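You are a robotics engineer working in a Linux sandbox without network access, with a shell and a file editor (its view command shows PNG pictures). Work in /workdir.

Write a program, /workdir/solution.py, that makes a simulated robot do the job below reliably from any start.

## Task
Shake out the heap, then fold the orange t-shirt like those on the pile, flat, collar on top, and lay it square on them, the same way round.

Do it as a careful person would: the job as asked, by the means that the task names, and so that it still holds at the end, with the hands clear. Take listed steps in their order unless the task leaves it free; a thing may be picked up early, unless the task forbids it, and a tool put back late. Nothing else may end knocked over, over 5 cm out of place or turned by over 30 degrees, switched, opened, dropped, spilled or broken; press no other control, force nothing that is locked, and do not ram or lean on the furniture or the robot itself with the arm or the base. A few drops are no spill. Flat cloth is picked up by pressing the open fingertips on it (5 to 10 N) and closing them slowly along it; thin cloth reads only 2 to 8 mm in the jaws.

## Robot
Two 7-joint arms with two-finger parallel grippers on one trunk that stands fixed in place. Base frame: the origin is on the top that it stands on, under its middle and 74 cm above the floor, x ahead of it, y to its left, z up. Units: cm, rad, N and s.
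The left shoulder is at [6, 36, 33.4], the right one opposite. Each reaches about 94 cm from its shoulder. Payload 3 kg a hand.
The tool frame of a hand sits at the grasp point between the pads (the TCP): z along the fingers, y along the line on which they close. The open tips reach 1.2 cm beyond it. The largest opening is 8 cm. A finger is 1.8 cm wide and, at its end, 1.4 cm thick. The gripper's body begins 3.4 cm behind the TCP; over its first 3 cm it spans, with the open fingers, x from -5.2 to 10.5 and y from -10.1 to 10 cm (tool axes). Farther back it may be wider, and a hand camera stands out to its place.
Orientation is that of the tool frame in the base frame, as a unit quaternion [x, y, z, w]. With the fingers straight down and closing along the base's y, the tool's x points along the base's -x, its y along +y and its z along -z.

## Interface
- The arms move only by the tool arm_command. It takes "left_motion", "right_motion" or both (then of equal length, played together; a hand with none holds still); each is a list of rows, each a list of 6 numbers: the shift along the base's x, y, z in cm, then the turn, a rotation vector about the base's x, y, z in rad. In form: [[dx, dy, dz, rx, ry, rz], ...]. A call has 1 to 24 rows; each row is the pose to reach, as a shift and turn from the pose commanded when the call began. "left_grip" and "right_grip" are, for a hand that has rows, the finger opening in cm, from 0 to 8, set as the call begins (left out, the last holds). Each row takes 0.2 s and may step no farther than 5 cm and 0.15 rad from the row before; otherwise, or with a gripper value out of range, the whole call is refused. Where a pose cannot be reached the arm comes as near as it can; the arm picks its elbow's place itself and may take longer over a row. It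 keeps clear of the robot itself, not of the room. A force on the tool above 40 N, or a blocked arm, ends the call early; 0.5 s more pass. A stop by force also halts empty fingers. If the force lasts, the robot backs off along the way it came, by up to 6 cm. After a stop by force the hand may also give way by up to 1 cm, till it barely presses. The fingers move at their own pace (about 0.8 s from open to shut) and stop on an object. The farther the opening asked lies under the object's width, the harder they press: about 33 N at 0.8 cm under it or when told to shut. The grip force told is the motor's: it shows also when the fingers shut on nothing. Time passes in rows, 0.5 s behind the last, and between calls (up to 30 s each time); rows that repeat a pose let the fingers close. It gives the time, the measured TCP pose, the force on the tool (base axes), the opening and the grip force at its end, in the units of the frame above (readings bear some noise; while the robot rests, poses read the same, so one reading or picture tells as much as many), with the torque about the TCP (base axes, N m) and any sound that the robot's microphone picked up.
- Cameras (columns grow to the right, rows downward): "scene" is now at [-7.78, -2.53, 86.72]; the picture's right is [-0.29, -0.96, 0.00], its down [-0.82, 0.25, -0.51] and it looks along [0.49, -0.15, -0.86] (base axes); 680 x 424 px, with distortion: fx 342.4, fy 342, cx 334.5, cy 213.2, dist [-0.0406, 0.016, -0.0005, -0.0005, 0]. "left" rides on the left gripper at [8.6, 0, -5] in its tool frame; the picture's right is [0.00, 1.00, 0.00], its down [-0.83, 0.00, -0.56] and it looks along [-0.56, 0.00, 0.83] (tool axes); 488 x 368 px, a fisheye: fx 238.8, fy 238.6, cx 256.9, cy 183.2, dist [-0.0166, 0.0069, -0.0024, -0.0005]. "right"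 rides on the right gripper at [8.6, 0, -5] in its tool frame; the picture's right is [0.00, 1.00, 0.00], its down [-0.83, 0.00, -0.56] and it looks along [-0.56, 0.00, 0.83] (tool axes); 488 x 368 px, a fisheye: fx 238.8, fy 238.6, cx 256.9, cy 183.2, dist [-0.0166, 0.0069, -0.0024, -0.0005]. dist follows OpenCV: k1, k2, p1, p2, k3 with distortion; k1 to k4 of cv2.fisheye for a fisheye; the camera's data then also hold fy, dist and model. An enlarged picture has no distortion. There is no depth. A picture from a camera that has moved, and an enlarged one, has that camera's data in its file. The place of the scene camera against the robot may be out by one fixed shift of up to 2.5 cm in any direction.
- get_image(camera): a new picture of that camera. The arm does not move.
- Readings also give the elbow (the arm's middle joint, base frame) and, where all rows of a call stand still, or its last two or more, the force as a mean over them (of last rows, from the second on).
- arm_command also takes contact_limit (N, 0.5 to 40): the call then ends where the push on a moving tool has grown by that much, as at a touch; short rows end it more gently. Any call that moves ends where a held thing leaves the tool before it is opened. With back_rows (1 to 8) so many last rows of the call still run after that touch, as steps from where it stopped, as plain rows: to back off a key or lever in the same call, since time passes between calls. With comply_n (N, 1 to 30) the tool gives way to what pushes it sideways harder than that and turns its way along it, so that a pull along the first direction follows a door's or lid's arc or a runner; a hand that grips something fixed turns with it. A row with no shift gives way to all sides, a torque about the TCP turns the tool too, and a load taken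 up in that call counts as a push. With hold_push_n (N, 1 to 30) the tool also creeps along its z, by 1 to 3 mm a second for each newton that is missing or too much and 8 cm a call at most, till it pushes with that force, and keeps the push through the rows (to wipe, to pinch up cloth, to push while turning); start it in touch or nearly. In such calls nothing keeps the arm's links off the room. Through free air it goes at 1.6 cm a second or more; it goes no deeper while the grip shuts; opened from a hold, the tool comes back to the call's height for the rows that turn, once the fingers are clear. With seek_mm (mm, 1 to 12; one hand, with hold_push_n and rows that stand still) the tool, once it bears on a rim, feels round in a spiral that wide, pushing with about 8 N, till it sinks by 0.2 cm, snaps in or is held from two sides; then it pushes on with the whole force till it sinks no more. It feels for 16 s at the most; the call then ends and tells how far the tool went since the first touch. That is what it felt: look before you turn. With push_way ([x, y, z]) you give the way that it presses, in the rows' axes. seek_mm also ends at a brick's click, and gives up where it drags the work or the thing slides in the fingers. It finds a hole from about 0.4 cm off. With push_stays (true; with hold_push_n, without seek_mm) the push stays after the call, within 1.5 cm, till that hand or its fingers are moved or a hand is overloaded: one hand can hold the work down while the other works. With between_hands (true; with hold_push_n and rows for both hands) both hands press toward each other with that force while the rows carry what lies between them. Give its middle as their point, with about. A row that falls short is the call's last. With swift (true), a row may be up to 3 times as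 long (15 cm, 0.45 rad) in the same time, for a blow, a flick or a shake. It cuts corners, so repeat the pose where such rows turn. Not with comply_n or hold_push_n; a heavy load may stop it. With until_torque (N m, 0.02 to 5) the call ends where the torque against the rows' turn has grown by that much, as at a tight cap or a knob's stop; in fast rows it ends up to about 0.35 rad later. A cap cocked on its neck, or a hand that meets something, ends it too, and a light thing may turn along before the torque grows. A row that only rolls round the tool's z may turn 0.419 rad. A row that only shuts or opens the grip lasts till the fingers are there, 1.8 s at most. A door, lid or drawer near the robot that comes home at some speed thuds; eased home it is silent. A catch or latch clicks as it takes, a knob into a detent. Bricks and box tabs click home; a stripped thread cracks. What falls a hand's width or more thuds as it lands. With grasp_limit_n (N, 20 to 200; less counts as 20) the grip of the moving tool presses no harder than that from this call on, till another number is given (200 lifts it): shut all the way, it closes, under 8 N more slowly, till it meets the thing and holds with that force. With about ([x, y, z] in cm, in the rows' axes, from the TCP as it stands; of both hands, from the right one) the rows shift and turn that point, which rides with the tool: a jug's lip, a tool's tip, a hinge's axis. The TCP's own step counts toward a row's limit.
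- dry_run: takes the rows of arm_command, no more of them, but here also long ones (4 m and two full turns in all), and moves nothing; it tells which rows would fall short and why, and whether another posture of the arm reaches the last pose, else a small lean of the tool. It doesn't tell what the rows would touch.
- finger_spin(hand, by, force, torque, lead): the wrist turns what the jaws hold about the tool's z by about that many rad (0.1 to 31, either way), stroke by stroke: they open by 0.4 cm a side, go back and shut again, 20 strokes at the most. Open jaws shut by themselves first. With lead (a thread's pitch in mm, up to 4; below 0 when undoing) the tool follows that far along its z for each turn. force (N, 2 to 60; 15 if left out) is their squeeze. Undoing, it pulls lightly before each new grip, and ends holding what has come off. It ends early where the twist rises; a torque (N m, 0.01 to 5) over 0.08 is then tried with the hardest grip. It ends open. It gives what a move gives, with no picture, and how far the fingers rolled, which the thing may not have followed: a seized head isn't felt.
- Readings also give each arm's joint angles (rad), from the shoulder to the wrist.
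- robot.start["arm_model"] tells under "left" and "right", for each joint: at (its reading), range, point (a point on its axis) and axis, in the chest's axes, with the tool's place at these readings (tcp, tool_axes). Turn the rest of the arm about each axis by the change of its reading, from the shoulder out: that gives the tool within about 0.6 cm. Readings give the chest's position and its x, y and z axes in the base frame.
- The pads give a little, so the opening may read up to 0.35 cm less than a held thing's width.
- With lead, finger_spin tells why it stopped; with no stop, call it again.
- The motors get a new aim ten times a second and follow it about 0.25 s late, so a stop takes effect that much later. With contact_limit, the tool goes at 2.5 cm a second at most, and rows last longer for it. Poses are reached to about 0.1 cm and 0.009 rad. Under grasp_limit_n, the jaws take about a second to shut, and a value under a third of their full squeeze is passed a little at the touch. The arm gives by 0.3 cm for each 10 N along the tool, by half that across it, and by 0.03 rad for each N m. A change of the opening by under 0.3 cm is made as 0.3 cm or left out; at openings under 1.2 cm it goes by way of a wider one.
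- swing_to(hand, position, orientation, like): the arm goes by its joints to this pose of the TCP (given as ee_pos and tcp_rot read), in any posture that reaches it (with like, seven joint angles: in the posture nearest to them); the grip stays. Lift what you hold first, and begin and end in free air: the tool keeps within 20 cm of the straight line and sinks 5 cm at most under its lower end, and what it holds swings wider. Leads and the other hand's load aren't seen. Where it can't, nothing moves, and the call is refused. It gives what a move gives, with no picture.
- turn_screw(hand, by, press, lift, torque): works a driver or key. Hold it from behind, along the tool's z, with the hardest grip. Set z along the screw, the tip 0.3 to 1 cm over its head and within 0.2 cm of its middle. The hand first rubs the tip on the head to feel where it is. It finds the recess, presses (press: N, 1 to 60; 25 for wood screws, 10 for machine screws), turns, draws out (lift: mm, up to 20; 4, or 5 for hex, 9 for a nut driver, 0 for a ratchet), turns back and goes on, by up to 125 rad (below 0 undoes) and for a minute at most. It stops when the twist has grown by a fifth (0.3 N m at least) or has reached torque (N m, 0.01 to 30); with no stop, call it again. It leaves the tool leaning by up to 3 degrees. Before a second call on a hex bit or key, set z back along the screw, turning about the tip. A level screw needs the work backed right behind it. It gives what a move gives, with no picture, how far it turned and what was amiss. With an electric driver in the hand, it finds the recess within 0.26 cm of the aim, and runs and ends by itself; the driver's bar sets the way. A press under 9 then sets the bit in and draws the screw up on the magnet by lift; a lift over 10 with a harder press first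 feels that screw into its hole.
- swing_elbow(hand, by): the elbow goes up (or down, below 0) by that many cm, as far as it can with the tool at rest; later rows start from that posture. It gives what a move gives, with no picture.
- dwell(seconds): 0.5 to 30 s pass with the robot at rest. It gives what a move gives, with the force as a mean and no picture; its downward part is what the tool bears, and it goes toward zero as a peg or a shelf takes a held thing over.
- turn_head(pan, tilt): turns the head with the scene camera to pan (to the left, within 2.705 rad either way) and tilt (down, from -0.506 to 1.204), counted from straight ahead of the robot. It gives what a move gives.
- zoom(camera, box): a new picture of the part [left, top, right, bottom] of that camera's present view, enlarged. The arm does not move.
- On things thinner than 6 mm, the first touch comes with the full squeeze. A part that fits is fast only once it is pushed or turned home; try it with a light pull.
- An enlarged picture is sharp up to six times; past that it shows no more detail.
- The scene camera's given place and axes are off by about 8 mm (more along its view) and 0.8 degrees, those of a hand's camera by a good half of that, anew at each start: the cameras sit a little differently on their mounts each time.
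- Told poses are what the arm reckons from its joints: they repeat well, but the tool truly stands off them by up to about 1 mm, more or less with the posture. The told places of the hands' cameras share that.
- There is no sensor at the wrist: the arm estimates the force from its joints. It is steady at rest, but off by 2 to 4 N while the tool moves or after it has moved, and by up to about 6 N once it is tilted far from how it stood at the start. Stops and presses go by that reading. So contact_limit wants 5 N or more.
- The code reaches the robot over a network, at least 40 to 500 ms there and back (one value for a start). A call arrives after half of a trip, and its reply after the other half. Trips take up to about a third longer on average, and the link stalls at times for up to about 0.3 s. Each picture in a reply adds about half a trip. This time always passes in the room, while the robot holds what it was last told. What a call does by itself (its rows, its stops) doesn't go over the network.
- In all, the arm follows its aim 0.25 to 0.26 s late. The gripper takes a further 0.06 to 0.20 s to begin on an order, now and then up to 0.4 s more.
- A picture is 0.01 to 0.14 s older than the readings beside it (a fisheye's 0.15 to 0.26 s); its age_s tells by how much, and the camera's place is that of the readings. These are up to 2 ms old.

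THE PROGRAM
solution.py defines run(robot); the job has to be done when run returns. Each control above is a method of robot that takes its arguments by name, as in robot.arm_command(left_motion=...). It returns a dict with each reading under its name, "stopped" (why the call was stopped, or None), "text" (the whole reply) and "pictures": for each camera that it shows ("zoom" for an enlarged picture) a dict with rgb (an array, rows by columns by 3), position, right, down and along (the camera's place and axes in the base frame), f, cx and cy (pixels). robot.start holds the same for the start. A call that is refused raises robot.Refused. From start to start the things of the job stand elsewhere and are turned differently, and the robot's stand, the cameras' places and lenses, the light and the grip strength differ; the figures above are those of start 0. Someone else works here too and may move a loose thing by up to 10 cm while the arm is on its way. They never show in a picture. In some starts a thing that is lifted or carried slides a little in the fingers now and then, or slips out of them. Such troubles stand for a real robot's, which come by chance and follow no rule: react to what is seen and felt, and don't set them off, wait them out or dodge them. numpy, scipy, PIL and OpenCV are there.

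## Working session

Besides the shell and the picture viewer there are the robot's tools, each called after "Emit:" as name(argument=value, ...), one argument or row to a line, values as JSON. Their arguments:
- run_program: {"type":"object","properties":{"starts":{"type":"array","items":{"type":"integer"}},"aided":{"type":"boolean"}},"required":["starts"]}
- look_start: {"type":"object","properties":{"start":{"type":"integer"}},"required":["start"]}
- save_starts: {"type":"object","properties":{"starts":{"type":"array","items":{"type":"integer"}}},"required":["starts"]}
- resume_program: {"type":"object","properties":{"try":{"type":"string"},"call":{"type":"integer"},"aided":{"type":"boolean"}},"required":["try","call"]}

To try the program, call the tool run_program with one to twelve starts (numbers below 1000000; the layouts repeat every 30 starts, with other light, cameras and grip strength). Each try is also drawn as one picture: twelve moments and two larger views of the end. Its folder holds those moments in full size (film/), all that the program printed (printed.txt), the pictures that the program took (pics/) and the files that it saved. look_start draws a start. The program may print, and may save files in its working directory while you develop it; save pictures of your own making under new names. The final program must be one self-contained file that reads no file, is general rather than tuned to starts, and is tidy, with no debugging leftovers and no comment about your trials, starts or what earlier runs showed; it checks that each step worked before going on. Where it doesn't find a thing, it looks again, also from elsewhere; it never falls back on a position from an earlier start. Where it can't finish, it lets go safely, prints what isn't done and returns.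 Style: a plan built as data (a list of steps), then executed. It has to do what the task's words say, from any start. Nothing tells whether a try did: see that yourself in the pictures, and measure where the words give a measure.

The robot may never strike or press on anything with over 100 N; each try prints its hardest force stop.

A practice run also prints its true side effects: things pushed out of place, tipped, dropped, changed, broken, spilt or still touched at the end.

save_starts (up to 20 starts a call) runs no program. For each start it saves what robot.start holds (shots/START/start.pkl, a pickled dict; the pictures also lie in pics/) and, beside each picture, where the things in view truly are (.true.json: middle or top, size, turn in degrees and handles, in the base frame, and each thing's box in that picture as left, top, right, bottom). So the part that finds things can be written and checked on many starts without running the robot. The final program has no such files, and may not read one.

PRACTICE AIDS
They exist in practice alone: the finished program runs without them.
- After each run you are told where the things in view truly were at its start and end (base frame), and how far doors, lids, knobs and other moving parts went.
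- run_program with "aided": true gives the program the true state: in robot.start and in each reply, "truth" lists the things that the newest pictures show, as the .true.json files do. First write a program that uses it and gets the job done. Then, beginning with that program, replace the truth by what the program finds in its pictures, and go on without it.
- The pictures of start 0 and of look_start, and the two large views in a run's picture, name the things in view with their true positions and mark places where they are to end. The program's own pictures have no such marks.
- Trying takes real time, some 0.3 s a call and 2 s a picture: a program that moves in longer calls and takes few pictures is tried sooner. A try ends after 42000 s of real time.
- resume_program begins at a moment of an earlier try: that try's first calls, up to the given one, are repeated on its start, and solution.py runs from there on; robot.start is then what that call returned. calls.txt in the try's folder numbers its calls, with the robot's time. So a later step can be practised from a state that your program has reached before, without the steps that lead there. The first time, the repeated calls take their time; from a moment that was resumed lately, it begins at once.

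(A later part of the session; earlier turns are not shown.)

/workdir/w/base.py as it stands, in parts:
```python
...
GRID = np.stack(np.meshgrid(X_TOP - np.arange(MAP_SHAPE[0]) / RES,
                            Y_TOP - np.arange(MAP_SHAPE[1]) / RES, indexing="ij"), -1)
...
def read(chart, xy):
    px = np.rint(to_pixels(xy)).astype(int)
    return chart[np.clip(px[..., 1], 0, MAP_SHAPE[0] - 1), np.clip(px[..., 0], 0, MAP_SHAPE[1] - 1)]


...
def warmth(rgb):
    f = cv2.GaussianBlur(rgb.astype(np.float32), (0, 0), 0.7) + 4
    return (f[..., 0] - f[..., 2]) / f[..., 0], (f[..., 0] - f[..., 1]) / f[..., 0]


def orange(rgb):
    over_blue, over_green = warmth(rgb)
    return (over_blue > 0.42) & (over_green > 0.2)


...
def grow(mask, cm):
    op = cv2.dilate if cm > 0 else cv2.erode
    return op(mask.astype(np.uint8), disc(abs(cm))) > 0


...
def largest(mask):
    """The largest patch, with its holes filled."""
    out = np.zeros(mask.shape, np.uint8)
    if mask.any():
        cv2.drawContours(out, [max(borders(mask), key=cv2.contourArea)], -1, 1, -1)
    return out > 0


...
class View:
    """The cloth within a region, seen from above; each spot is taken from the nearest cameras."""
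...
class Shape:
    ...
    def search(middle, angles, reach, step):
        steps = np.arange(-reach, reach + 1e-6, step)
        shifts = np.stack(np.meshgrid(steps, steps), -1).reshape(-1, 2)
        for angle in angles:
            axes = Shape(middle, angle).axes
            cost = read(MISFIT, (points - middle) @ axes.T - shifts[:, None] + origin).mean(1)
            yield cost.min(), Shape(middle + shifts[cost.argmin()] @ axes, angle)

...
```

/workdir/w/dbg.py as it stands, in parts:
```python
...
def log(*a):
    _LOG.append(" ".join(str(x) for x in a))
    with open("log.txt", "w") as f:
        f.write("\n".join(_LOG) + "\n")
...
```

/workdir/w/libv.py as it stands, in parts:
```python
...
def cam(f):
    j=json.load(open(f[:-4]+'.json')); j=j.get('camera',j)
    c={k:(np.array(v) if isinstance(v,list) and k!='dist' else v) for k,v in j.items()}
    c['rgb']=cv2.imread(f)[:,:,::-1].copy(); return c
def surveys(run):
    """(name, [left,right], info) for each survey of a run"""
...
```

View /tmp/a.png

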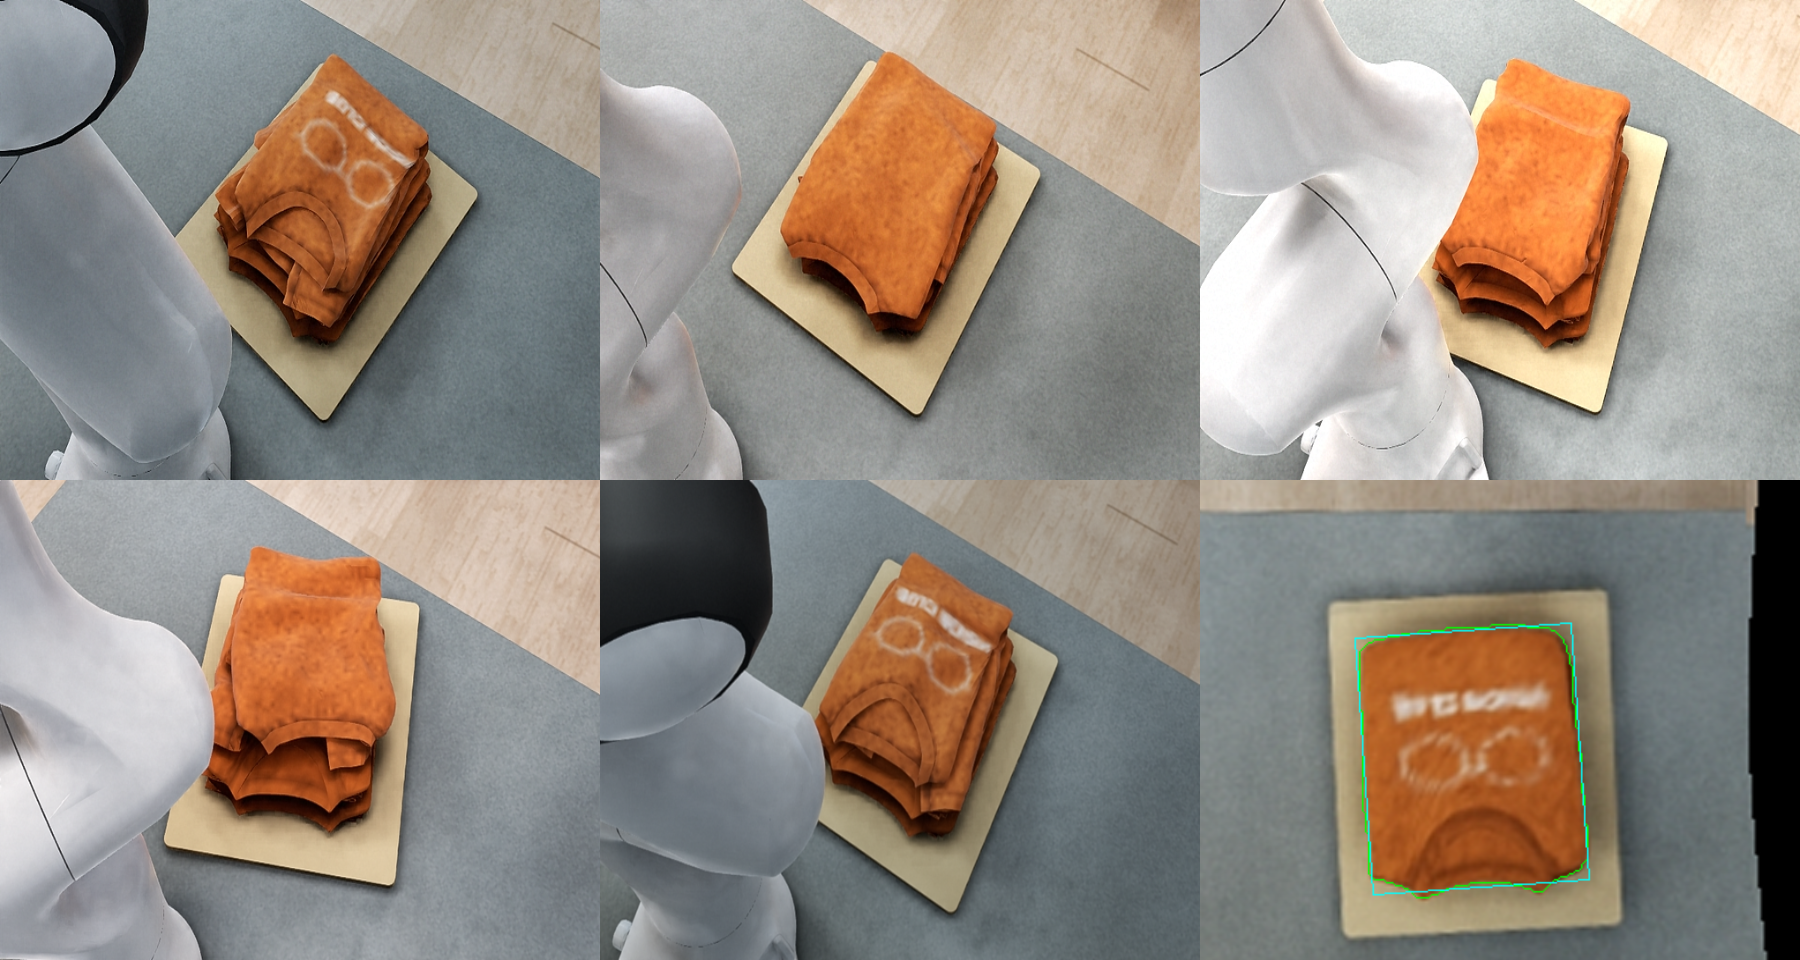

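View /tmp/b.png

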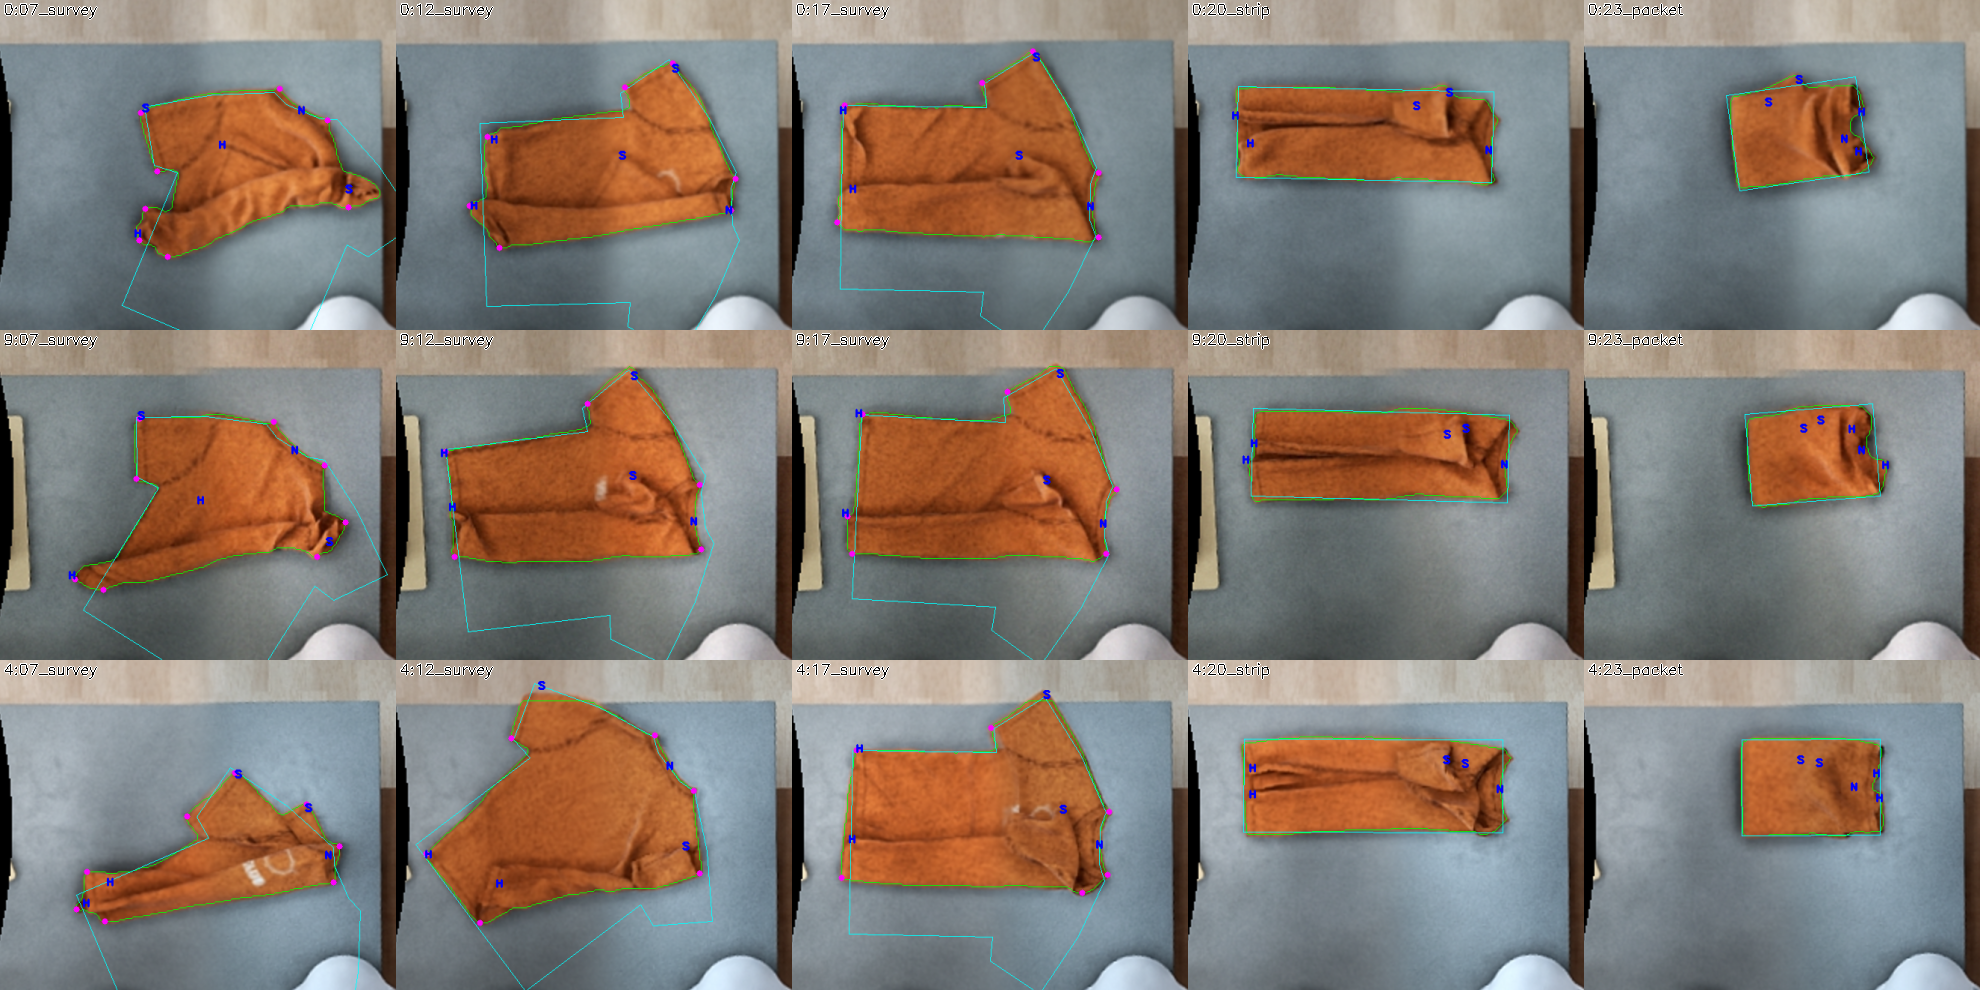

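```bash
cd /workdir; for s in 0 1 2 4 9; do echo == $s; grep -A200 "STEP fold_far" runs/017_start$s/log.txt | grep "^    T\|MEASURE\|PINCH\|DONE\|^pile" | cut -c1-170; done
```

```text
== 0
PINCH {'left': ([43.4, 10.8], 2.1, -91, 0, 0.41), 'right': ([47.3, -21.8], 1.3, 40, 0, 0.3)}
    T [[38.7, 10.5, 2.6], [43.3, 13.0, 1.8], [47.2, -22.8, 1.4], [44.9, -17.3, 2.0]] [37.5, -29.3, 0.2] 0.43 4.0
MEASURE strip [40.2 -8.8] -91 15.1 x 42.7 fill 1.00 jut 0.8
PINCH {'left': ([47.5, 11.5], 1.3, -181, 12, 0.35), 'right': ([34.1, 11.4], 1.3, -1, 12, 0.35)}
    T [[37.3, -25.0, 1.0], [43.9, -25.5, 1.2], [49.3, -15.1, 0.7], [45.6, -9.9, 1.6]] [39.4, -22.6, 0.2] 0.24 4.6
MEASURE packet [ 40.4 -14.9] -82 16.0 x 21.8 fill 0.99 jut 1.6
pile [34.4 33.5] 4.0 18.2 x 21.4 way -7 print 28.6 fill 1.01 jut 0.9
PINCH {'left': ([45.3, -4.9], 1.5, -172, 12, 0.71), 'right': ([32.0, -6.4], 1.5, 8, 12, 0.74)}
    T [[36.9, -16.3, 10.1], [44.0, -15.4, 11.5], [48.9, -12.6, 20.0], [46.0, -12.3, 24.8]] [37.8, -13.8, 13.2] 0.08 33.1
    T [[43.2, -0.1, 9.9], [44.7, 7.7, 11.7], [43.3, 13.1, 20.3], [42.4, 10.7, 23.7]] [41.3, 2.6, 13.1] 0.08 33.5
    T [[22.5, 30.4, 5.8], [25.3, 39.5, 7.0], [34.0, 43.2, 5.5], [35.8, 39.8, 7.0]] [26.2, 32.7, 6.2] 0.26 9.1
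pile [35.1 33.3] 7.75 17.2 x 21.6 way -7 print 22.0 fill 1.00 jut 1.2
DONE offset [0.1 0.8] turn -0
== 1
PINCH {'left': ([46.3, 12.5], 2.1, -88, 0, 0.4), 'right': ([51.9, -20.5], 1.3, 43, 0, 0.3)}
    T [[44.3, 12.1, 1.8], [40.0, 9.7, 0.5], [46.3, -24.0, 2.1], [48.7, -23.1, 2.4]] [42.8, -30.4, 0.2] 0.42 3.6
MEASURE strip [ 41.9 -10. ] -89 14.6 x 42.4 fill 1.00 jut 1.0
PINCH {'left': ([48.4, 11.4], 1.3, -179, 12, 0.2), 'right': ([35.0, 10.7], 1.3, 1, 12, 0.2)}
    T [[44.0, -23.0, 1.3], [40.1, -21.8, 2.6], [46.8, -18.2, 1.7], [49.3, -17.6, 1.7]] [43.2, -24.6, 0.2] 0.22 4.2
MEASURE packet [ 42.2 -14.9] -89 15.6 x 21.4 fill 1.00 jut 0.9
pile [38.8 29.4] 3.25 18.2 x 21.7 way -0 print 22.9 fill 1.01 jut 0.9
PINCH {'left': ([47.9, -5.0], 1.5, -179, 12, 0.78), 'right': ([34.5, -5.2], 1.5, 1, 12, 0.72)}
    T [[43.1, -15.9, 12.0], [37.6, -15.3, 12.7], [45.1, -12.5, 14.5], [47.4, -13.7, 15.4]] [40.7, -10.8, 8.7] 0.08 31.7
    T [[44.8, 7.7, 12.2], [44.1, 0.1, 12.6], [41.0, 9.1, 14.3], [42.3, 11.9, 15.4]] [39.1, 5.0, 9.1] 0.09 32.1
    T [[31.4, 33.3, 5.3], [32.5, 25.4, 5.3], [33.2, 34.5, 6.9], [34.4, 37.4, 6.3]] [28.7, 30.7, 5.1] 0.27 8.5
pile [39.1 29.5] 7.0 17.1 x 22.8 way 1 print 0.0 fill 1.01 jut 1.6
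DONE offset [-0.1  0.4] turn 1
== 2
PINCH {'left': ([46.5, 11.3], 2.1, -89, 0, 0.34), 'right': ([50.9, -20.8], 1.3, 42, 0, 0.4)}
    T [[40.7, 13.2, 1.9], [38.4, 11.4, 1.8], [45.5, -21.7, 1.7], [47.8, -21.1, 2.5]] [40.8, -29.4, 0.2] 0.45 3.8
MEASURE strip [40.5 -7.6] -88 15.5 x 42.4 fill 1.00 jut 0.9
PINCH {'left': ([47.1, 11.7], 1.3, -178, 12, 0.27), 'right': ([33.7, 11.4], 1.3, 2, 12, 0.43)}
    T [[39.8, -23.2, 0.2], [38.4, -22.9, 0.4], [45.8, -14.2, 1.3], [47.9, -14.0, 1.4]] [41.7, -22.1, 0.2] 0.23 3.8
MEASURE packet [ 40.4 -12.2] -90 16.0 x 20.7 fill 1.00 jut 0.7
pile [29.9 36.7] 5.0 18.1 x 21.1 way 15 print 32.3 fill 1.01 jut 0.8
PINCH {'left': ([47.5, -3.7], 1.5, -180, 12, 0.72), 'right': ([34.1, -3.7], 1.5, 0, 12, 0.84)}
    T [[41.5, -14.5, 11.6], [37.5, -12.8, 13.0], [45.9, -11.9, 19.0], [48.5, -12.7, 20.4]] [41.2, -9.9, 11.4] 0.08 33.2
    T [[43.6, 6.6, 11.6], [43.6, 1.0, 12.8], [40.0, 9.7, 18.4], [40.2, 12.6, 20.7]] [39.5, 4.8, 11.7] 0.09 33.5
    T [[21.5, 36.8, 7.3], [23.9, 30.1, 6.2], [25.0, 40.8, 7.1], [28.0, 44.6, 6.9]] [21.0, 34.5, 6.7] 0.25 9.1
pile [32.2 35.7] 15.75 14.0 x 17.5 way 14 print 0.0 fill 1.01 jut 0.7
DONE offset [1.5 2. ] turn -1
== 4
PINCH {'left': ([46.2, 8.6], 2.1, -91, 0, 0.35), 'right': ([50.4, -24.0], 1.3, 40, 0, 0.28)}
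    T [[44.5, 10.2, 1.8], [40.2, 10.2, 0.6], [45.3, -25.5, 1.0], [45.9, -22.3, 1.2]] [41.1, -31.2, 0.2] 0.45 4.6
MEASURE strip [ 41.6 -10.2] -90 15.5 x 43.3 fill 1.00 jut 1.4
PINCH {'left': ([48.2, 9.7], 1.3, -180, 12, 0.3), 'right': ([34.8, 9.4], 1.3, 0, 12, 0.32)}
    T [[43.7, -27.9, 0.2], [39.5, -28.4, 0.7], [45.4, -18.4, 0.7], [45.9, -15.3, 0.9]] [41.4, -24.2, 0.2] 0.24 4.8
MEASURE packet [ 41.4 -17.1] -90 16.0 x 23.1 fill 1.01 jut 0.5
pile [35.5 35.8] 4.25 18.3 x 21.3 way 24 print 26.2 fill 1.01 jut 0.9
PINCH {'left': ([48.2, -7.5], 1.5, -180, 12, 0.67), 'right': ([34.8, -8.0], 1.5, 0, 12, 0.64)}
    T [[43.2, -16.9, 12.9], [35.2, -17.7, 12.8], [42.3, -14.6, 19.8], [44.2, -15.1, 23.2]] [37.4, -13.3, 14.8] 0.08 34.8
    T [[41.3, 7.6, 13.1], [46.3, 0.1, 12.7], [39.3, 6.2, 19.2], [39.7, 8.2, 23.2]] [40.6, 1.0, 14.8] 0.1 34.9
    T [[25.9, 37.7, 5.7], [30.7, 26.9, 5.3], [31.4, 37.4, 8.7], [32.4, 41.1, 7.1]] [31.3, 29.5, 7.2] 0.26 9.4
pile [37.  35.7] 7.75 18.0 x 22.5 way 23 print 0.0 fill 1.00 jut 1.4
DONE offset [0.7 1.4] turn -0
== 9
PINCH {'left': ([46.9, 7.6], 2.1, -93, 0, 0.45), 'right': ([50.4, -25.8], 1.3, 38, 0, 0.3)}
    T [[40.9, 11.3, 1.7], [43.7, 9.9, 2.0], [46.2, -25.6, 2.6], [45.2, -22.5, 1.6]] [40.2, -31.9, 0.2] 0.42 4.1
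MEASURE strip [ 41.7 -11.3] -92 14.6 x 42.9 fill 1.00 jut 1.4
PINCH {'left': ([48.0, 9.0], 1.3, -182, 12, 0.36), 'right': ([34.6, 9.0], 1.3, -2, 12, 0.36)}
    T [[40.1, -29.4, 0.2], [46.0, -23.8, 0.6], [47.5, -18.7, 1.0], [46.2, -15.8, 1.2]] [42.5, -25.5, 0.2] 0.22 4.7
MEASURE packet [ 41.8 -17.4] -85 15.3 x 21.5 fill 1.00 jut 1.7
pile [34.4 29.5] 4.0 18.1 x 21.4 way 4 print 25.8 fill 1.01 jut 0.8
PINCH {'left': ([47.2, -7.5], 1.5, -175, 12, 0.78), 'right': ([33.8, -9.0], 1.5, 5, 12, 0.78)}
    T [[36.3, -18.3, 10.6], [41.7, -17.8, 13.1], [45.9, -16.6, 18.1], [44.5, -15.2, 21.4]] [39.7, -14.9, 12.3] 0.07 32.8
    T [[43.9, -0.9, 10.5], [44.0, 6.2, 12.1], [42.4, 10.0, 17.6], [41.0, 8.9, 21.4]] [41.0, 4.5, 12.4] 0.08 33.2
    T [[24.4, 22.2, 5.7], [25.3, 31.5, 5.4], [30.4, 35.3, 6.6], [33.1, 34.4, 8.4]] [25.9, 29.4, 5.8] 0.24 9.5
pile [35.2 29.5] 7.75 16.8 x 21.4 way 5 print 22.8 fill 1.00 jut 0.9
DONE offset [0.1 0.8] turn 1
```

```bash
cd /workdir/w; python3 hang2.py | cut -c1-110
```

```text
0:6    HlSr     span 43 area  743 fill 17.3 depth 27 off -11.6 notch 0.0 1.4 print [64.6 50.3 38.1]
0:11   HlNr     span 40 area  934 fill 23.3 depth 31 off  -8.9 notch 1.4 0.0 print [11.9  4.9  0.6]
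0:16   HlSr     span 33 area 1251 fill 37.9 depth 42 off  -8.8 notch 9.5 0.3 print [82.2 64.1 49.8]
1:6    HlNr     span 36 area  667 fill 18.4 depth 36 off  -0.6 notch 0.0 1.1 print [0. 0. 0.]
1:11   HlNr     span 43 area  643 fill 14.9 depth 25 off  10.0 notch 0.0 0.0 print [2.6 0.4 0.1]
1:16   HlSr     span 36 area 1177 fill 33.1 depth 38 off  -2.2 notch 5.1 1.6 print [6.2 1.2 0.5]
2:6    HlNr     span 47 area 1106 fill 23.3 depth 40 off   2.0 notch 0.1 13.7 print [0.3 0.  0. ]
2:11   HlSr     span 34 area 1324 fill 38.6 depth 48 off  -4.1 notch 11.3 3.4 print [4.5 0.1 0. ]
3:6    HlHlNr   span 42 area  391 fill 9.3 depth 20 off  -7.6 notch 0.0 0.0 print [0.4 0.  0. ]
3:11   Sr       span 43 area  856 fill 20.0 depth 37 off   3.9 notch 0.2 2.8 print [92.4 62.6 37.8]
3:16   HlSr     span 39 area  690 fill 17.8 depth 30 off   6.8 notch 0.0 1.0 print [26.2  8.8  0.9]
3:21   HlSr     span 34 area  852 fill 24.8 depth 38 off   0.4 notch 5.8 1.2 print [69.4 49.  37.8]
3:27   HrNl     span 41 area  186 fill 4.5 depth 9 off   0.7 notch 0.0 0.0 print [0.6 0.5 0. ]
3:32   HrSl     span 39 area  952 fill 24.5 depth 30 off  -2.1 notch 0.1 6.8 print [64.  46.  28.2]
3:37   Sl       span 38 area  731 fill 19.2 depth 26 off  -5.7 notch 0.2 0.9 print [44.  24.5 10.4]
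4:6    HlNr     span 41 area  798 fill 19.6 depth 32 off  -8.3 notch 0.1 4.4 print [7.5 4.4 1.6]
4:11   Sr       span 39 area 1204 fill 30.6 depth 42 off   7.7 notch 3.6 2.5 print [82.2 63.2 50.4]
4:16   HlSr     span 33 area 1212 fill 36.7 depth 48 off  -6.1 notch 8.2 5.2 print [40.2 22.6  5.6]
5:6    HlNr     span 38 area  776 fill 20.6 depth 38 off  -1.0 notch 0.1 1.0 print [10.1  1.2  0. ]
5:16   HrSl     span 42 area  710 fill 16.7 depth 27 off  -0.8 notch 1.1 0.0 print [55.1 45.6 35.9]
5:21   HrSl     span 32 area 1103 fill 34.8 depth 44 off   2.4 notch 0.4 8.5 print [37.4 12.9  1.3]
5:26   HlSr     span 34 area 1094 fill 32.4 depth 35 off -12.3 notch 5.0 0.4 print [64.3 46.2 36.9]
5:31   HlSr     span 36 area 1223 fill 34.3 depth 43 off  -8.7 notch 8.2 0.8 print [13.4  7.   1.6]
6:6    HlHlNr   span 36 area  517 fill 14.5 depth 22 off  -2.9 notch 0.0 -0.0 print [14.1  7.2  2.6]
6:11   HlSr     span 35 area 1260 fill 36.2 depth 48 off  -1.1 notch 5.4 3.8 print [81.9 55.2 38.6]
6:16   HlSr     span 35 area 1316 fill 37.3 depth 44 off  -8.9 notch 8.5 0.4 print [3.6 0.1 0. ]
6:21   HlSr     span 34 area 1360 fill 40.0 depth 47 off  -4.9 notch 7.8 3.9 print [68.5 53.5 43.8]
6:26   HlSr     span 35 area 1408 fill 39.9 depth 44 off  -6.7 notch 7.5 0.5 print [3.6 0.2 0.1]
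6:31   HlSr     span 34 area 1413 fill 41.4 depth 47 off  -8.5 notch 9.0 0.6 print [79.9 61.7 48.8]
6:36   HlSr     span 35 area 1401 fill 40.5 depth 48 off  -6.5 notch 8.0 2.5 print [10.4  2.3  0. ]
6:41   HlSr     span 35 area 1351 fill 38.4 depth 46 off  -8.8 notch 9.2 0.7 print [89.9 62.6 45.1]
7:11   HrNl     span 41 area  816 fill 19.8 depth 31 off  -1.1 notch 4.9 4.2 print [30.1 16.   5.8]
7:16   HrSl     span 37 area 1174 fill 31.9 depth 47 off  -2.6 notch 3.9 2.6 print [69.8 54.8 44.4]
7:21   HrSl     span 38 area 1038 fill 27.4 depth 38 off   5.4 notch 0.1 4.4 print [99.4 61.6 29.8]
7:26   HlSr     span 34 area  905 fill 26.5 depth 34 off  -6.5 notch 2.0 0.9 print [104.4  89.6  75.1]
7:31   HlSr     span 46 area  830 fill 18.2 depth 32 off  10.9 notch 0.0 0.7 print [57.2 35.4 12.8]
8:6    HlSlSr   span 39 area  520 fill 13.3 depth 23 off  -1.6 notch 0.0 0.0 print [7.8 2.3 0.2]
8:11   HlSr     span 32 area 1187 fill 37.2 depth 47 off  -3.5 notch 9.2 5.6 print [45.5 24.8 10.3]
8:16   HlSr     span 35 area 1414 fill 40.0 depth 46 off  -8.5 notch 8.8 0.8 print [0.6 0.  0. ]
8:21   HlSr     span 36 area 1503 fill 42.3 depth 47 off -10.5 notch 8.4 0.4 print [75.9 65.1 53.6]
8:26   HlSr     span 34 area 1541 fill 45.2 depth 48 off  -8.0 notch 8.9 0.5 print [0.9 0.  0. ]
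8:31   HlSr     span 36 area 1500 fill 42.3 depth 45 off  -8.7 notch 7.4 0.7 print [94.9 64.5 47.8]
8:36   HlSr     span 35 area 1437 fill 41.1 depth 48 off  -8.9 notch 7.8 4.1 print [2.4 0.9 0. ]
8:41   HlSr     span 34 area 1466 fill 42.6 depth 48 off  -8.8 notch 7.6 1.1 print [87.4 66.  50.6]
9:6    HlSr     span 46 area 1346 fill 29.5 depth 44 off   2.1 notch 0.0 1.0 print [67.3 53.7 41.6]
9:11   HlSr     span 34 area 1278 fill 38.0 depth 44 off  -5.5 notch 4.0 1.3 print [16.   2.9  0. ]
9:16   HlSr     span 36 area 1334 fill 37.5 depth 46 off  -9.1 notch 10.9 0.9 print [78.8 65.4 55.4]
10:6   HlNr     span 38 area 1106 fill 29.2 depth 46 off   0.2 notch 0.1 9.5 print [8.  5.8 4.1]
10:11  HrNl     span 38 area  736 fill 19.4 depth 26 off  14.4 notch 0.0 2.9 print [23.2  8.4  2.6]
10:16  HrSl     span 50 area 1007 fill 20.3 depth 31 off  -8.1 notch 1.1 0.0 print [69.7 56.8 46.6]
10:21  HrSl     span 34 area 1255 fill 37.4 depth 48 off   3.7 notch 1.0 9.0 print [35.2 13.9  2.1]
10:26  HlSr     span 34 area 1152 fill 33.8 depth 45 off  -1.1 notch 5.5 6.5 print [74.9 45.8 24.6]
10:31  HlSr     span 28 area 1268 fill 44.5 depth 48 off  -9.2 notch 9.6 6.9 print [17.2  4.5  0. ]
10:36  Hl       span 32 area 1270 fill 40.3 depth 47 off -22.5 notch 11.1 -0.0 print [69.1 60.1 50.2]
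11:6   HlHlNr   span 40 area  798 fill 19.7 depth 31 off -10.3 notch 0.2 2.2 print [19.2  8.1  2.4]
11:11  HlSr     span 38 area 1320 fill 35.0 depth 44 off   0.6 notch 9.0 1.6 print [90.5 64.1 44.9]
11:16  Sl       span 37 area 1110 fill 30.1 depth 42 off  -6.0 notch 4.8 5.4 print [7.5 1.  0. ]
11:21  HrSl     span 37 area 1448 fill 39.2 depth 47 off   7.5 notch 0.2 7.2 print [87.2 58.4 43.8]
11:26  HlSr     span 34 area 1296 fill 38.1 depth 38 off -10.2 notch 5.9 0.3 print [27.5 11.2  5.2]
11:31  HlSr     span 36 area 1436 fill 39.6 depth 45 off -11.1 notch 7.3 0.1 print [71.  55.4 43.3]
11:36  HlSr     span 36 area 1392 fill 39.0 depth 48 off  -8.8 notch 9.4 5.5 print [5.9 2.7 1.1]
```

View /tmp/a.png

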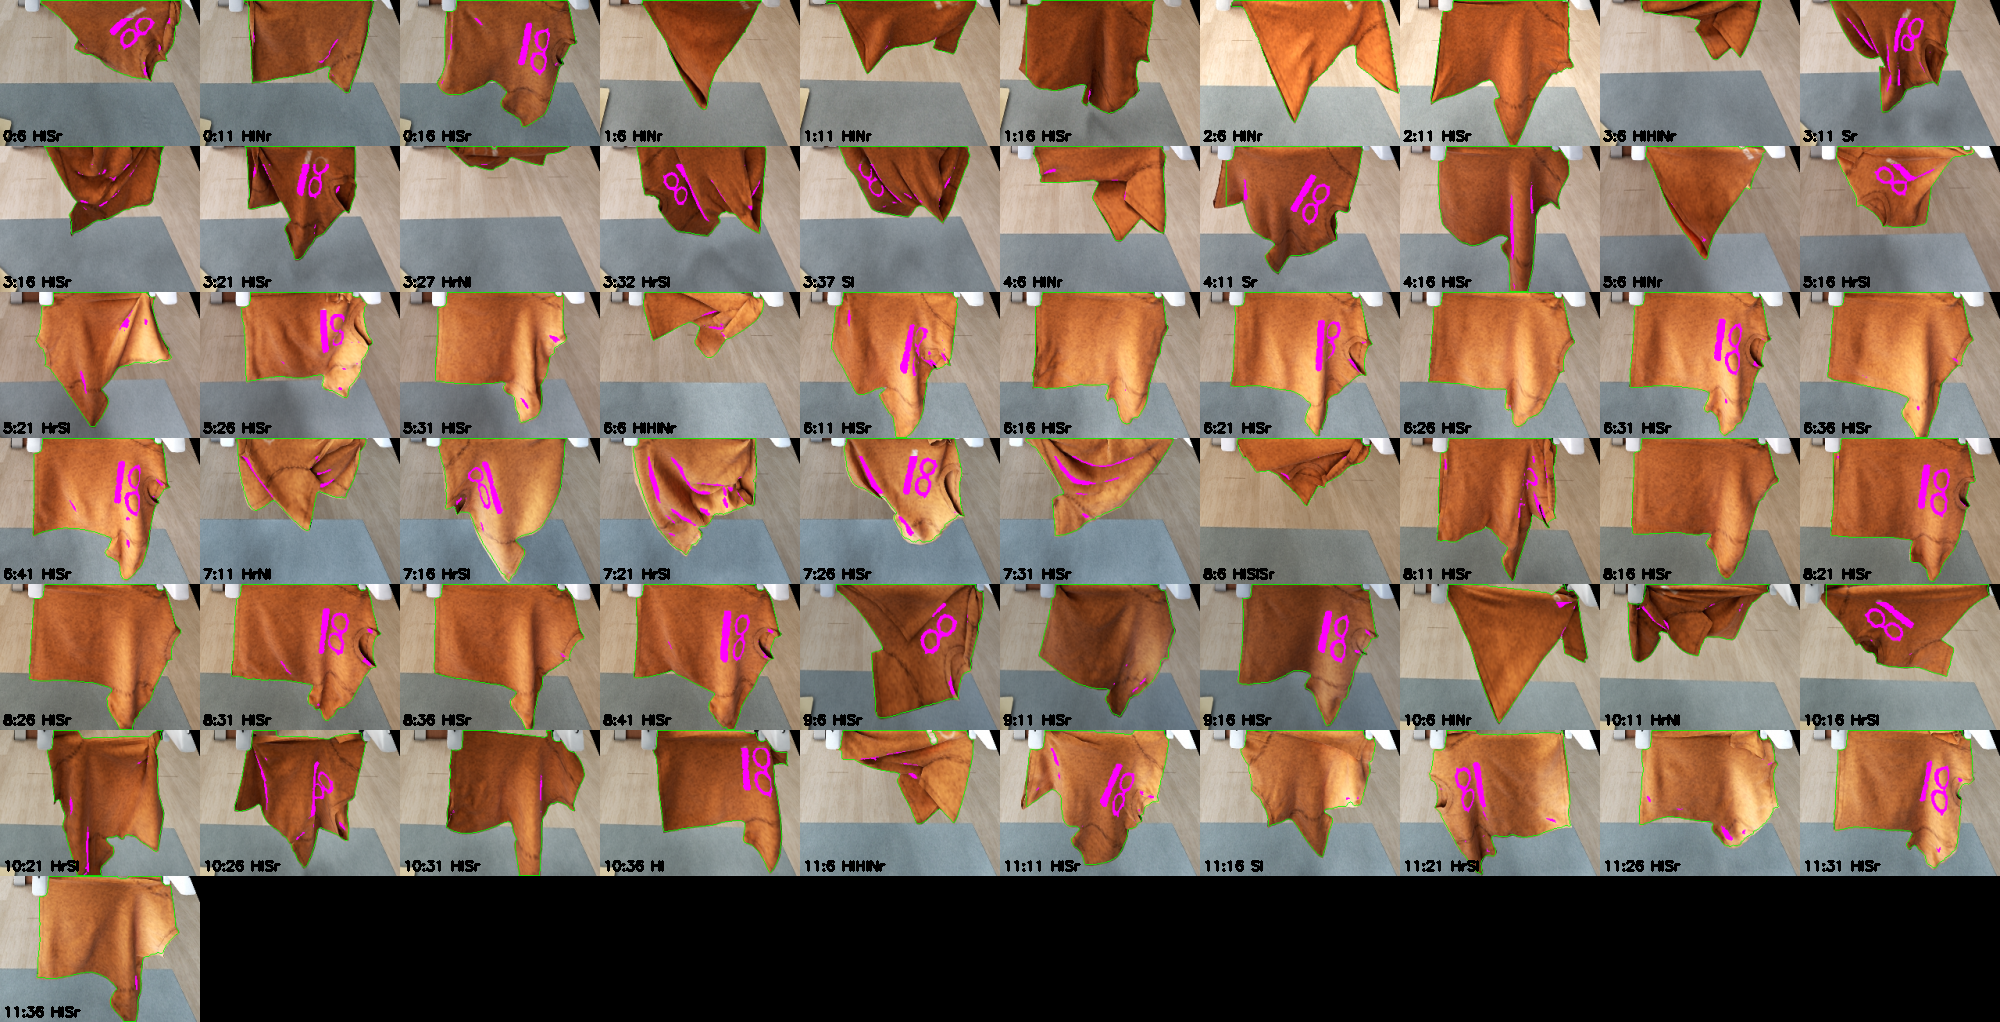

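```bash
cd /workdir/w; cat > t20.py <<'E'
from libv import *
exec(open('dbg.py').read()+open('base.py').read())
S=surveys('017'); last=None
for n,p,i in S:
    cams=[cam(f) for f in p]
    reg=(GRID[...,0]<i['far']-.5)&(GRID[...,0]>10)&(GRID[...,1]>i['side']+.5)&(GRID[...,1]<12)
    v=View(cams,reg); ob,og=warmth(v.rgb)
    sat=(v.rgb[...,0]>240)&v.known&~orange(v.rgb)
    ex=sat&(ob>.27)&(og>.07)
    if ex.sum()>16*3: print(n,'extra',ex.sum()/16,'outside mask',(ex&~v.mask).sum()/16,'og',np.percentile(og[ex],[5,50]).round(2),'ob',np.percentile(ob[ex],[5,50]).round(2))
for d in sorted(glob.glob('/workdir/runs/017_start*')):
    im=cv2.imread(d+'/d01_pile.png')[::2,::2,::-1]; ob,og=warmth(im); m=largest(orange(im)&(GRID[...,1]>8)&(GRID[...,0]<54)); ring=grow(m,2.5)&~grow(m,1.2)
    print(d[-7:],'board R %.0f ob %.2f og %.2f (p95 %.2f)'%(np.median(im[...,0][ring]),np.median(ob[ring]),np.median(og[ring]),np.percentile(og[ring],95)))
E
python3 t20.py
```

```text
mismatch /workdir/runs/017_start9 6 5
mismatch /workdir/runs/017_start10 8 7
1:12 extra 4.0 outside mask 1.8125 og [0.11 0.18] ob [0.29 0.36]
5:11 extra 3.1875 outside mask 0.0 og [0.16 0.18] ob [0.29 0.34]
10:27 extra 4.875 outside mask 0.0 og [0.15 0.17] ob [0.28 0.31]
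11:7 extra 29.3125 outside mask 21.25 og [0.08 0.14] ob [0.31 0.5 ]
11:12 extra 8.875 outside mask 1.75 og [0.08 0.14] ob [0.28 0.39]
11:17 extra 7.0625 outside mask 6.6875 og [0.11 0.15] ob [0.51 0.54]
11:27 extra 31.9375 outside mask 5.875 og [0.11 0.17] ob [0.45 0.55]
11:32 extra 84.1875 outside mask 53.4375 og [0.09 0.17] ob [0.42 0.55]
11:37 extra 59.5625 outside mask 22.75 og [0.09 0.17] ob [0.41 0.54]
_start0 board R 165 ob 0.26 og 0.08 (p95 0.11)
_start1 board R 193 ob 0.33 og 0.11 (p95 0.17)
start10 board R 174 ob 0.27 og 0.07 (p95 0.10)
start11 board R 168 ob 0.23 og 0.06 (p95 0.08)
_start2 board R 222 ob 0.28 og 0.10 (p95 0.17)
_start3 board R 105 ob 0.24 og 0.07 (p95 0.14)
_start4 board R 193 ob 0.26 og 0.09 (p95 0.14)
_start5 board R 155 ob 0.34 og 0.13 (p95 0.16)
_start6 board R 201 ob 0.30 og 0.12 (p95 0.15)
_start7 board R 183 ob 0.26 og 0.09 (p95 0.14)
_start8 board R 155 ob 0.37 og 0.13 (p95 0.16)
_start9 board R 159 ob 0.30 og 0.09 (p95 0.13)
```

```bash
cd /workdir; python3 - <<'E'
import glob,re
for d in sorted(glob.glob('runs/017_start*'),key=lambda d:int(d.split('start')[1])):
    L=open(d+'/log.txt').read().split('\n')
    far=[l for l in L if l.startswith('table')][0].split()
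    for i,l in enumerate(L):
        if l.startswith('TAUT'): span=l.split()[1]
        if l.startswith('HANG'): h=l.split()[-2:]
        if l.startswith('ROUND'): r=l
        if l.startswith('folded?'):
            m=re.search(r'matched (\d+).*angle (\S+) middle \[(.*?)\] laid \[(.*?)\]',r); a=[float(x) for x in m.group(3).split()]; b=[float(x) for x in m.group(4).split()]
            off=[float(x) for x in re.search(r'off \[(.*?)\]',l).group(1).split()]
            if int(m.group(1))>76: print(d[-7:],h,span,'m',m.group(1),'ang',m.group(2),'dx %.1f dy %.1f'%(a[0]-b[0],a[1]-b[1]),'off',off[::2],re.search(r'cover \S+',l).group(0),l[l.rfind('{'):].replace("'",''))
E
```

```text
_start0 ['left', 'True'] 33.0 m 99 ang -91 dx -3.7 dy 0.6 off [-2.4, -2.4, -2.4, -2.3, -2.6, -2.4] cover 1.00 {hem: 0.3, sleeve: 0.3, shoulder: 0.1}
_start1 ['None', 'False'] 35.6 m 93 ang -88 dx -0.5 dy 1.3 off [-1.4, -0.8, -0.7, -0.7, -1.4, -1.0] cover 1.00 {hem: 0.2, sleeve: 0.7, shoulder: 0.6}
_start2 ['None', 'False'] 34.3 m 94 ang -89 dx 0.0 dy 1.3 off [-0.5, -0.5, -0.6, -0.6, -0.2, -0.3] cover 1.00 {hem: 0.7, sleeve: 0.8, shoulder: 0.5}
_start4 ['left', 'False'] 33.0 m 95 ang -91 dx -1.0 dy -1.0 off [-1.3, -1.1, -1.4, -1.4, -1.7, -1.0] cover 1.00 {hem: 0.6, sleeve: 0.3, shoulder: 0.6}
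_start5 ['left', 'True'] 33.7 m 82 ang -106 dx -5.0 dy -1.7 off [-0.5, -2.1, -3.8, -5.7, -7.9, -8.9] cover 0.88 {hem: 0.7, sleeve: 0.5, shoulder: 0.6}
_start5 ['left', 'True'] 35.7 m 98 ang -95 dx -2.8 dy -1.5 off [-1.1, -1.5, -1.8, -2.6, -3.2, -3.9] cover 1.00 {hem: 0.2, sleeve: 0.9, shoulder: 0.3}
_start6 ['left', 'True'] 35.3 m 100 ang -98 dx -2.5 dy -1.4 off [0.5, -0.1, -0.8, -2.2, -3.6, -4.5] cover 0.99 {hem: 0.8, sleeve: 0.1, shoulder: 0.3}
_start6 ['left', 'True'] 34.0 m 100 ang -97 dx -3.4 dy -1.5 off [-0.6, -0.7, -1.3, -2.5, -3.6, -3.7] cover 1.00 {hem: 0.4, sleeve: 0.2, shoulder: 0.4}
_start6 ['left', 'True'] 35.3 m 100 ang -96 dx -3.1 dy -1.2 off [-0.7, -0.9, -1.1, -2.2, -3.0, -3.2] cover 1.00 {hem: 0.4, sleeve: 0.2, shoulder: 0.3}
_start6 ['left', 'True'] 34.1 m 99 ang -96 dx -3.2 dy -1.2 off [-0.8, -1.0, -1.3, -2.0, -3.2, -3.5] cover 1.00 {hem: 0.4, sleeve: 0.5, shoulder: 0.2}
_start6 ['left', 'True'] 34.6 m 98 ang -95 dx -4.0 dy -0.4 off [-1.7, -1.6, -1.9, -2.9, -3.8, -4.2] cover 0.99 {hem: 0.2, sleeve: 0.5, shoulder: 0.2}
_start6 ['left', 'True'] 35.2 m 99 ang -97 dx -3.1 dy -1.5 off [-0.5, -0.7, -1.4, -2.5, -3.4, -3.4] cover 1.00 {hem: 0.6, sleeve: 0.2, shoulder: 0.3}
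_start8 ['None', 'False'] 31.9 m 86 ang -91 dx -1.0 dy -0.7 off [-0.3, -0.6, -0.9, -1.7, -1.0, -3.3] cover 0.99 {hem: 0.3, sleeve: 0.3, shoulder: 0.1}
_start8 ['left', 'True'] 35.3 m 97 ang -100 dx -3.8 dy -1.9 off [-0.3, -1.0, -1.9, -2.8, -3.5, -5.1] cover 0.99 {hem: 0.6, sleeve: 0.0, shoulder: 1.0}
_start8 ['left', 'True'] 35.5 m 102 ang -98 dx -3.1 dy -2.3 off [-0.5, -1.0, -1.7, -2.2, -3.0, -3.7] cover 1.00 {hem: 0.6, sleeve: 0.1, shoulder: 0.5}
_start8 ['left', 'True'] 34.1 m 99 ang -97 dx -2.4 dy -0.8 off [-0.2, -0.6, -1.1, -1.9, -2.7, -3.7] cover 1.00 {hem: 0.5, sleeve: 1.0, shoulder: 0.3}
_start8 ['left', 'True'] 35.5 m 102 ang -97 dx -2.8 dy -2.3 off [-0.4, -1.0, -1.4, -1.9, -2.6, -3.3] cover 1.00 {hem: 0.3, sleeve: 0.8, shoulder: 0.3}
_start8 ['left', 'True'] 35.0 m 100 ang -99 dx -3.9 dy -2.3 off [-0.6, -1.2, -2.4, -2.9, -3.6, -4.5] cover 0.99 {hem: 0.5, sleeve: 0.8, shoulder: 0.2}
_start8 ['left', 'True'] 34.4 m 99 ang -99 dx -3.5 dy -1.9 off [-0.2, -0.8, -1.5, -2.4, -3.3, -4.3] cover 1.00 {hem: 0.6, sleeve: 0.4, shoulder: 0.3}
_start9 ['left', 'True'] 33.6 m 78 ang -83 dx -3.6 dy -1.1 off [-3.8, -3.2, -2.5, -2.2, -1.9, -1.6] cover 0.99 {hem: 0.4, sleeve: 0.6, shoulder: 0.9}
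_start9 ['left', 'True'] 35.6 m 100 ang -93 dx -1.6 dy -2.0 off [0.0, -0.0, -0.4, -1.0, -1.9, -1.9] cover 1.00 {hem: 0.2, sleeve: 0.3, shoulder: 1.2}
start11 ['left', 'True'] 34.0 m 93 ang -97 dx -3.7 dy -0.7 off [-2.5, -2.9, -3.4, -4.4, -5.7, -7.0] cover 0.94 {hem: 0.3, sleeve: 0.9, shoulder: 0.5}
start11 ['left', 'True'] 36.3 m 101 ang -94 dx -2.1 dy -0.9 off [-0.6, -0.7, -1.1, -2.3, -2.6, -3.9] cover 0.95 {hem: 0.3, sleeve: 0.6, shoulder: 0.9}
start11 ['left', 'True'] 35.7 m 102 ang -97 dx -2.1 dy -0.9 off [-0.0, -0.3, -0.7, -1.8, -2.6, -3.4] cover 0.98 {hem: 0.1, sleeve: 0.6, shoulder: 0.9}
```

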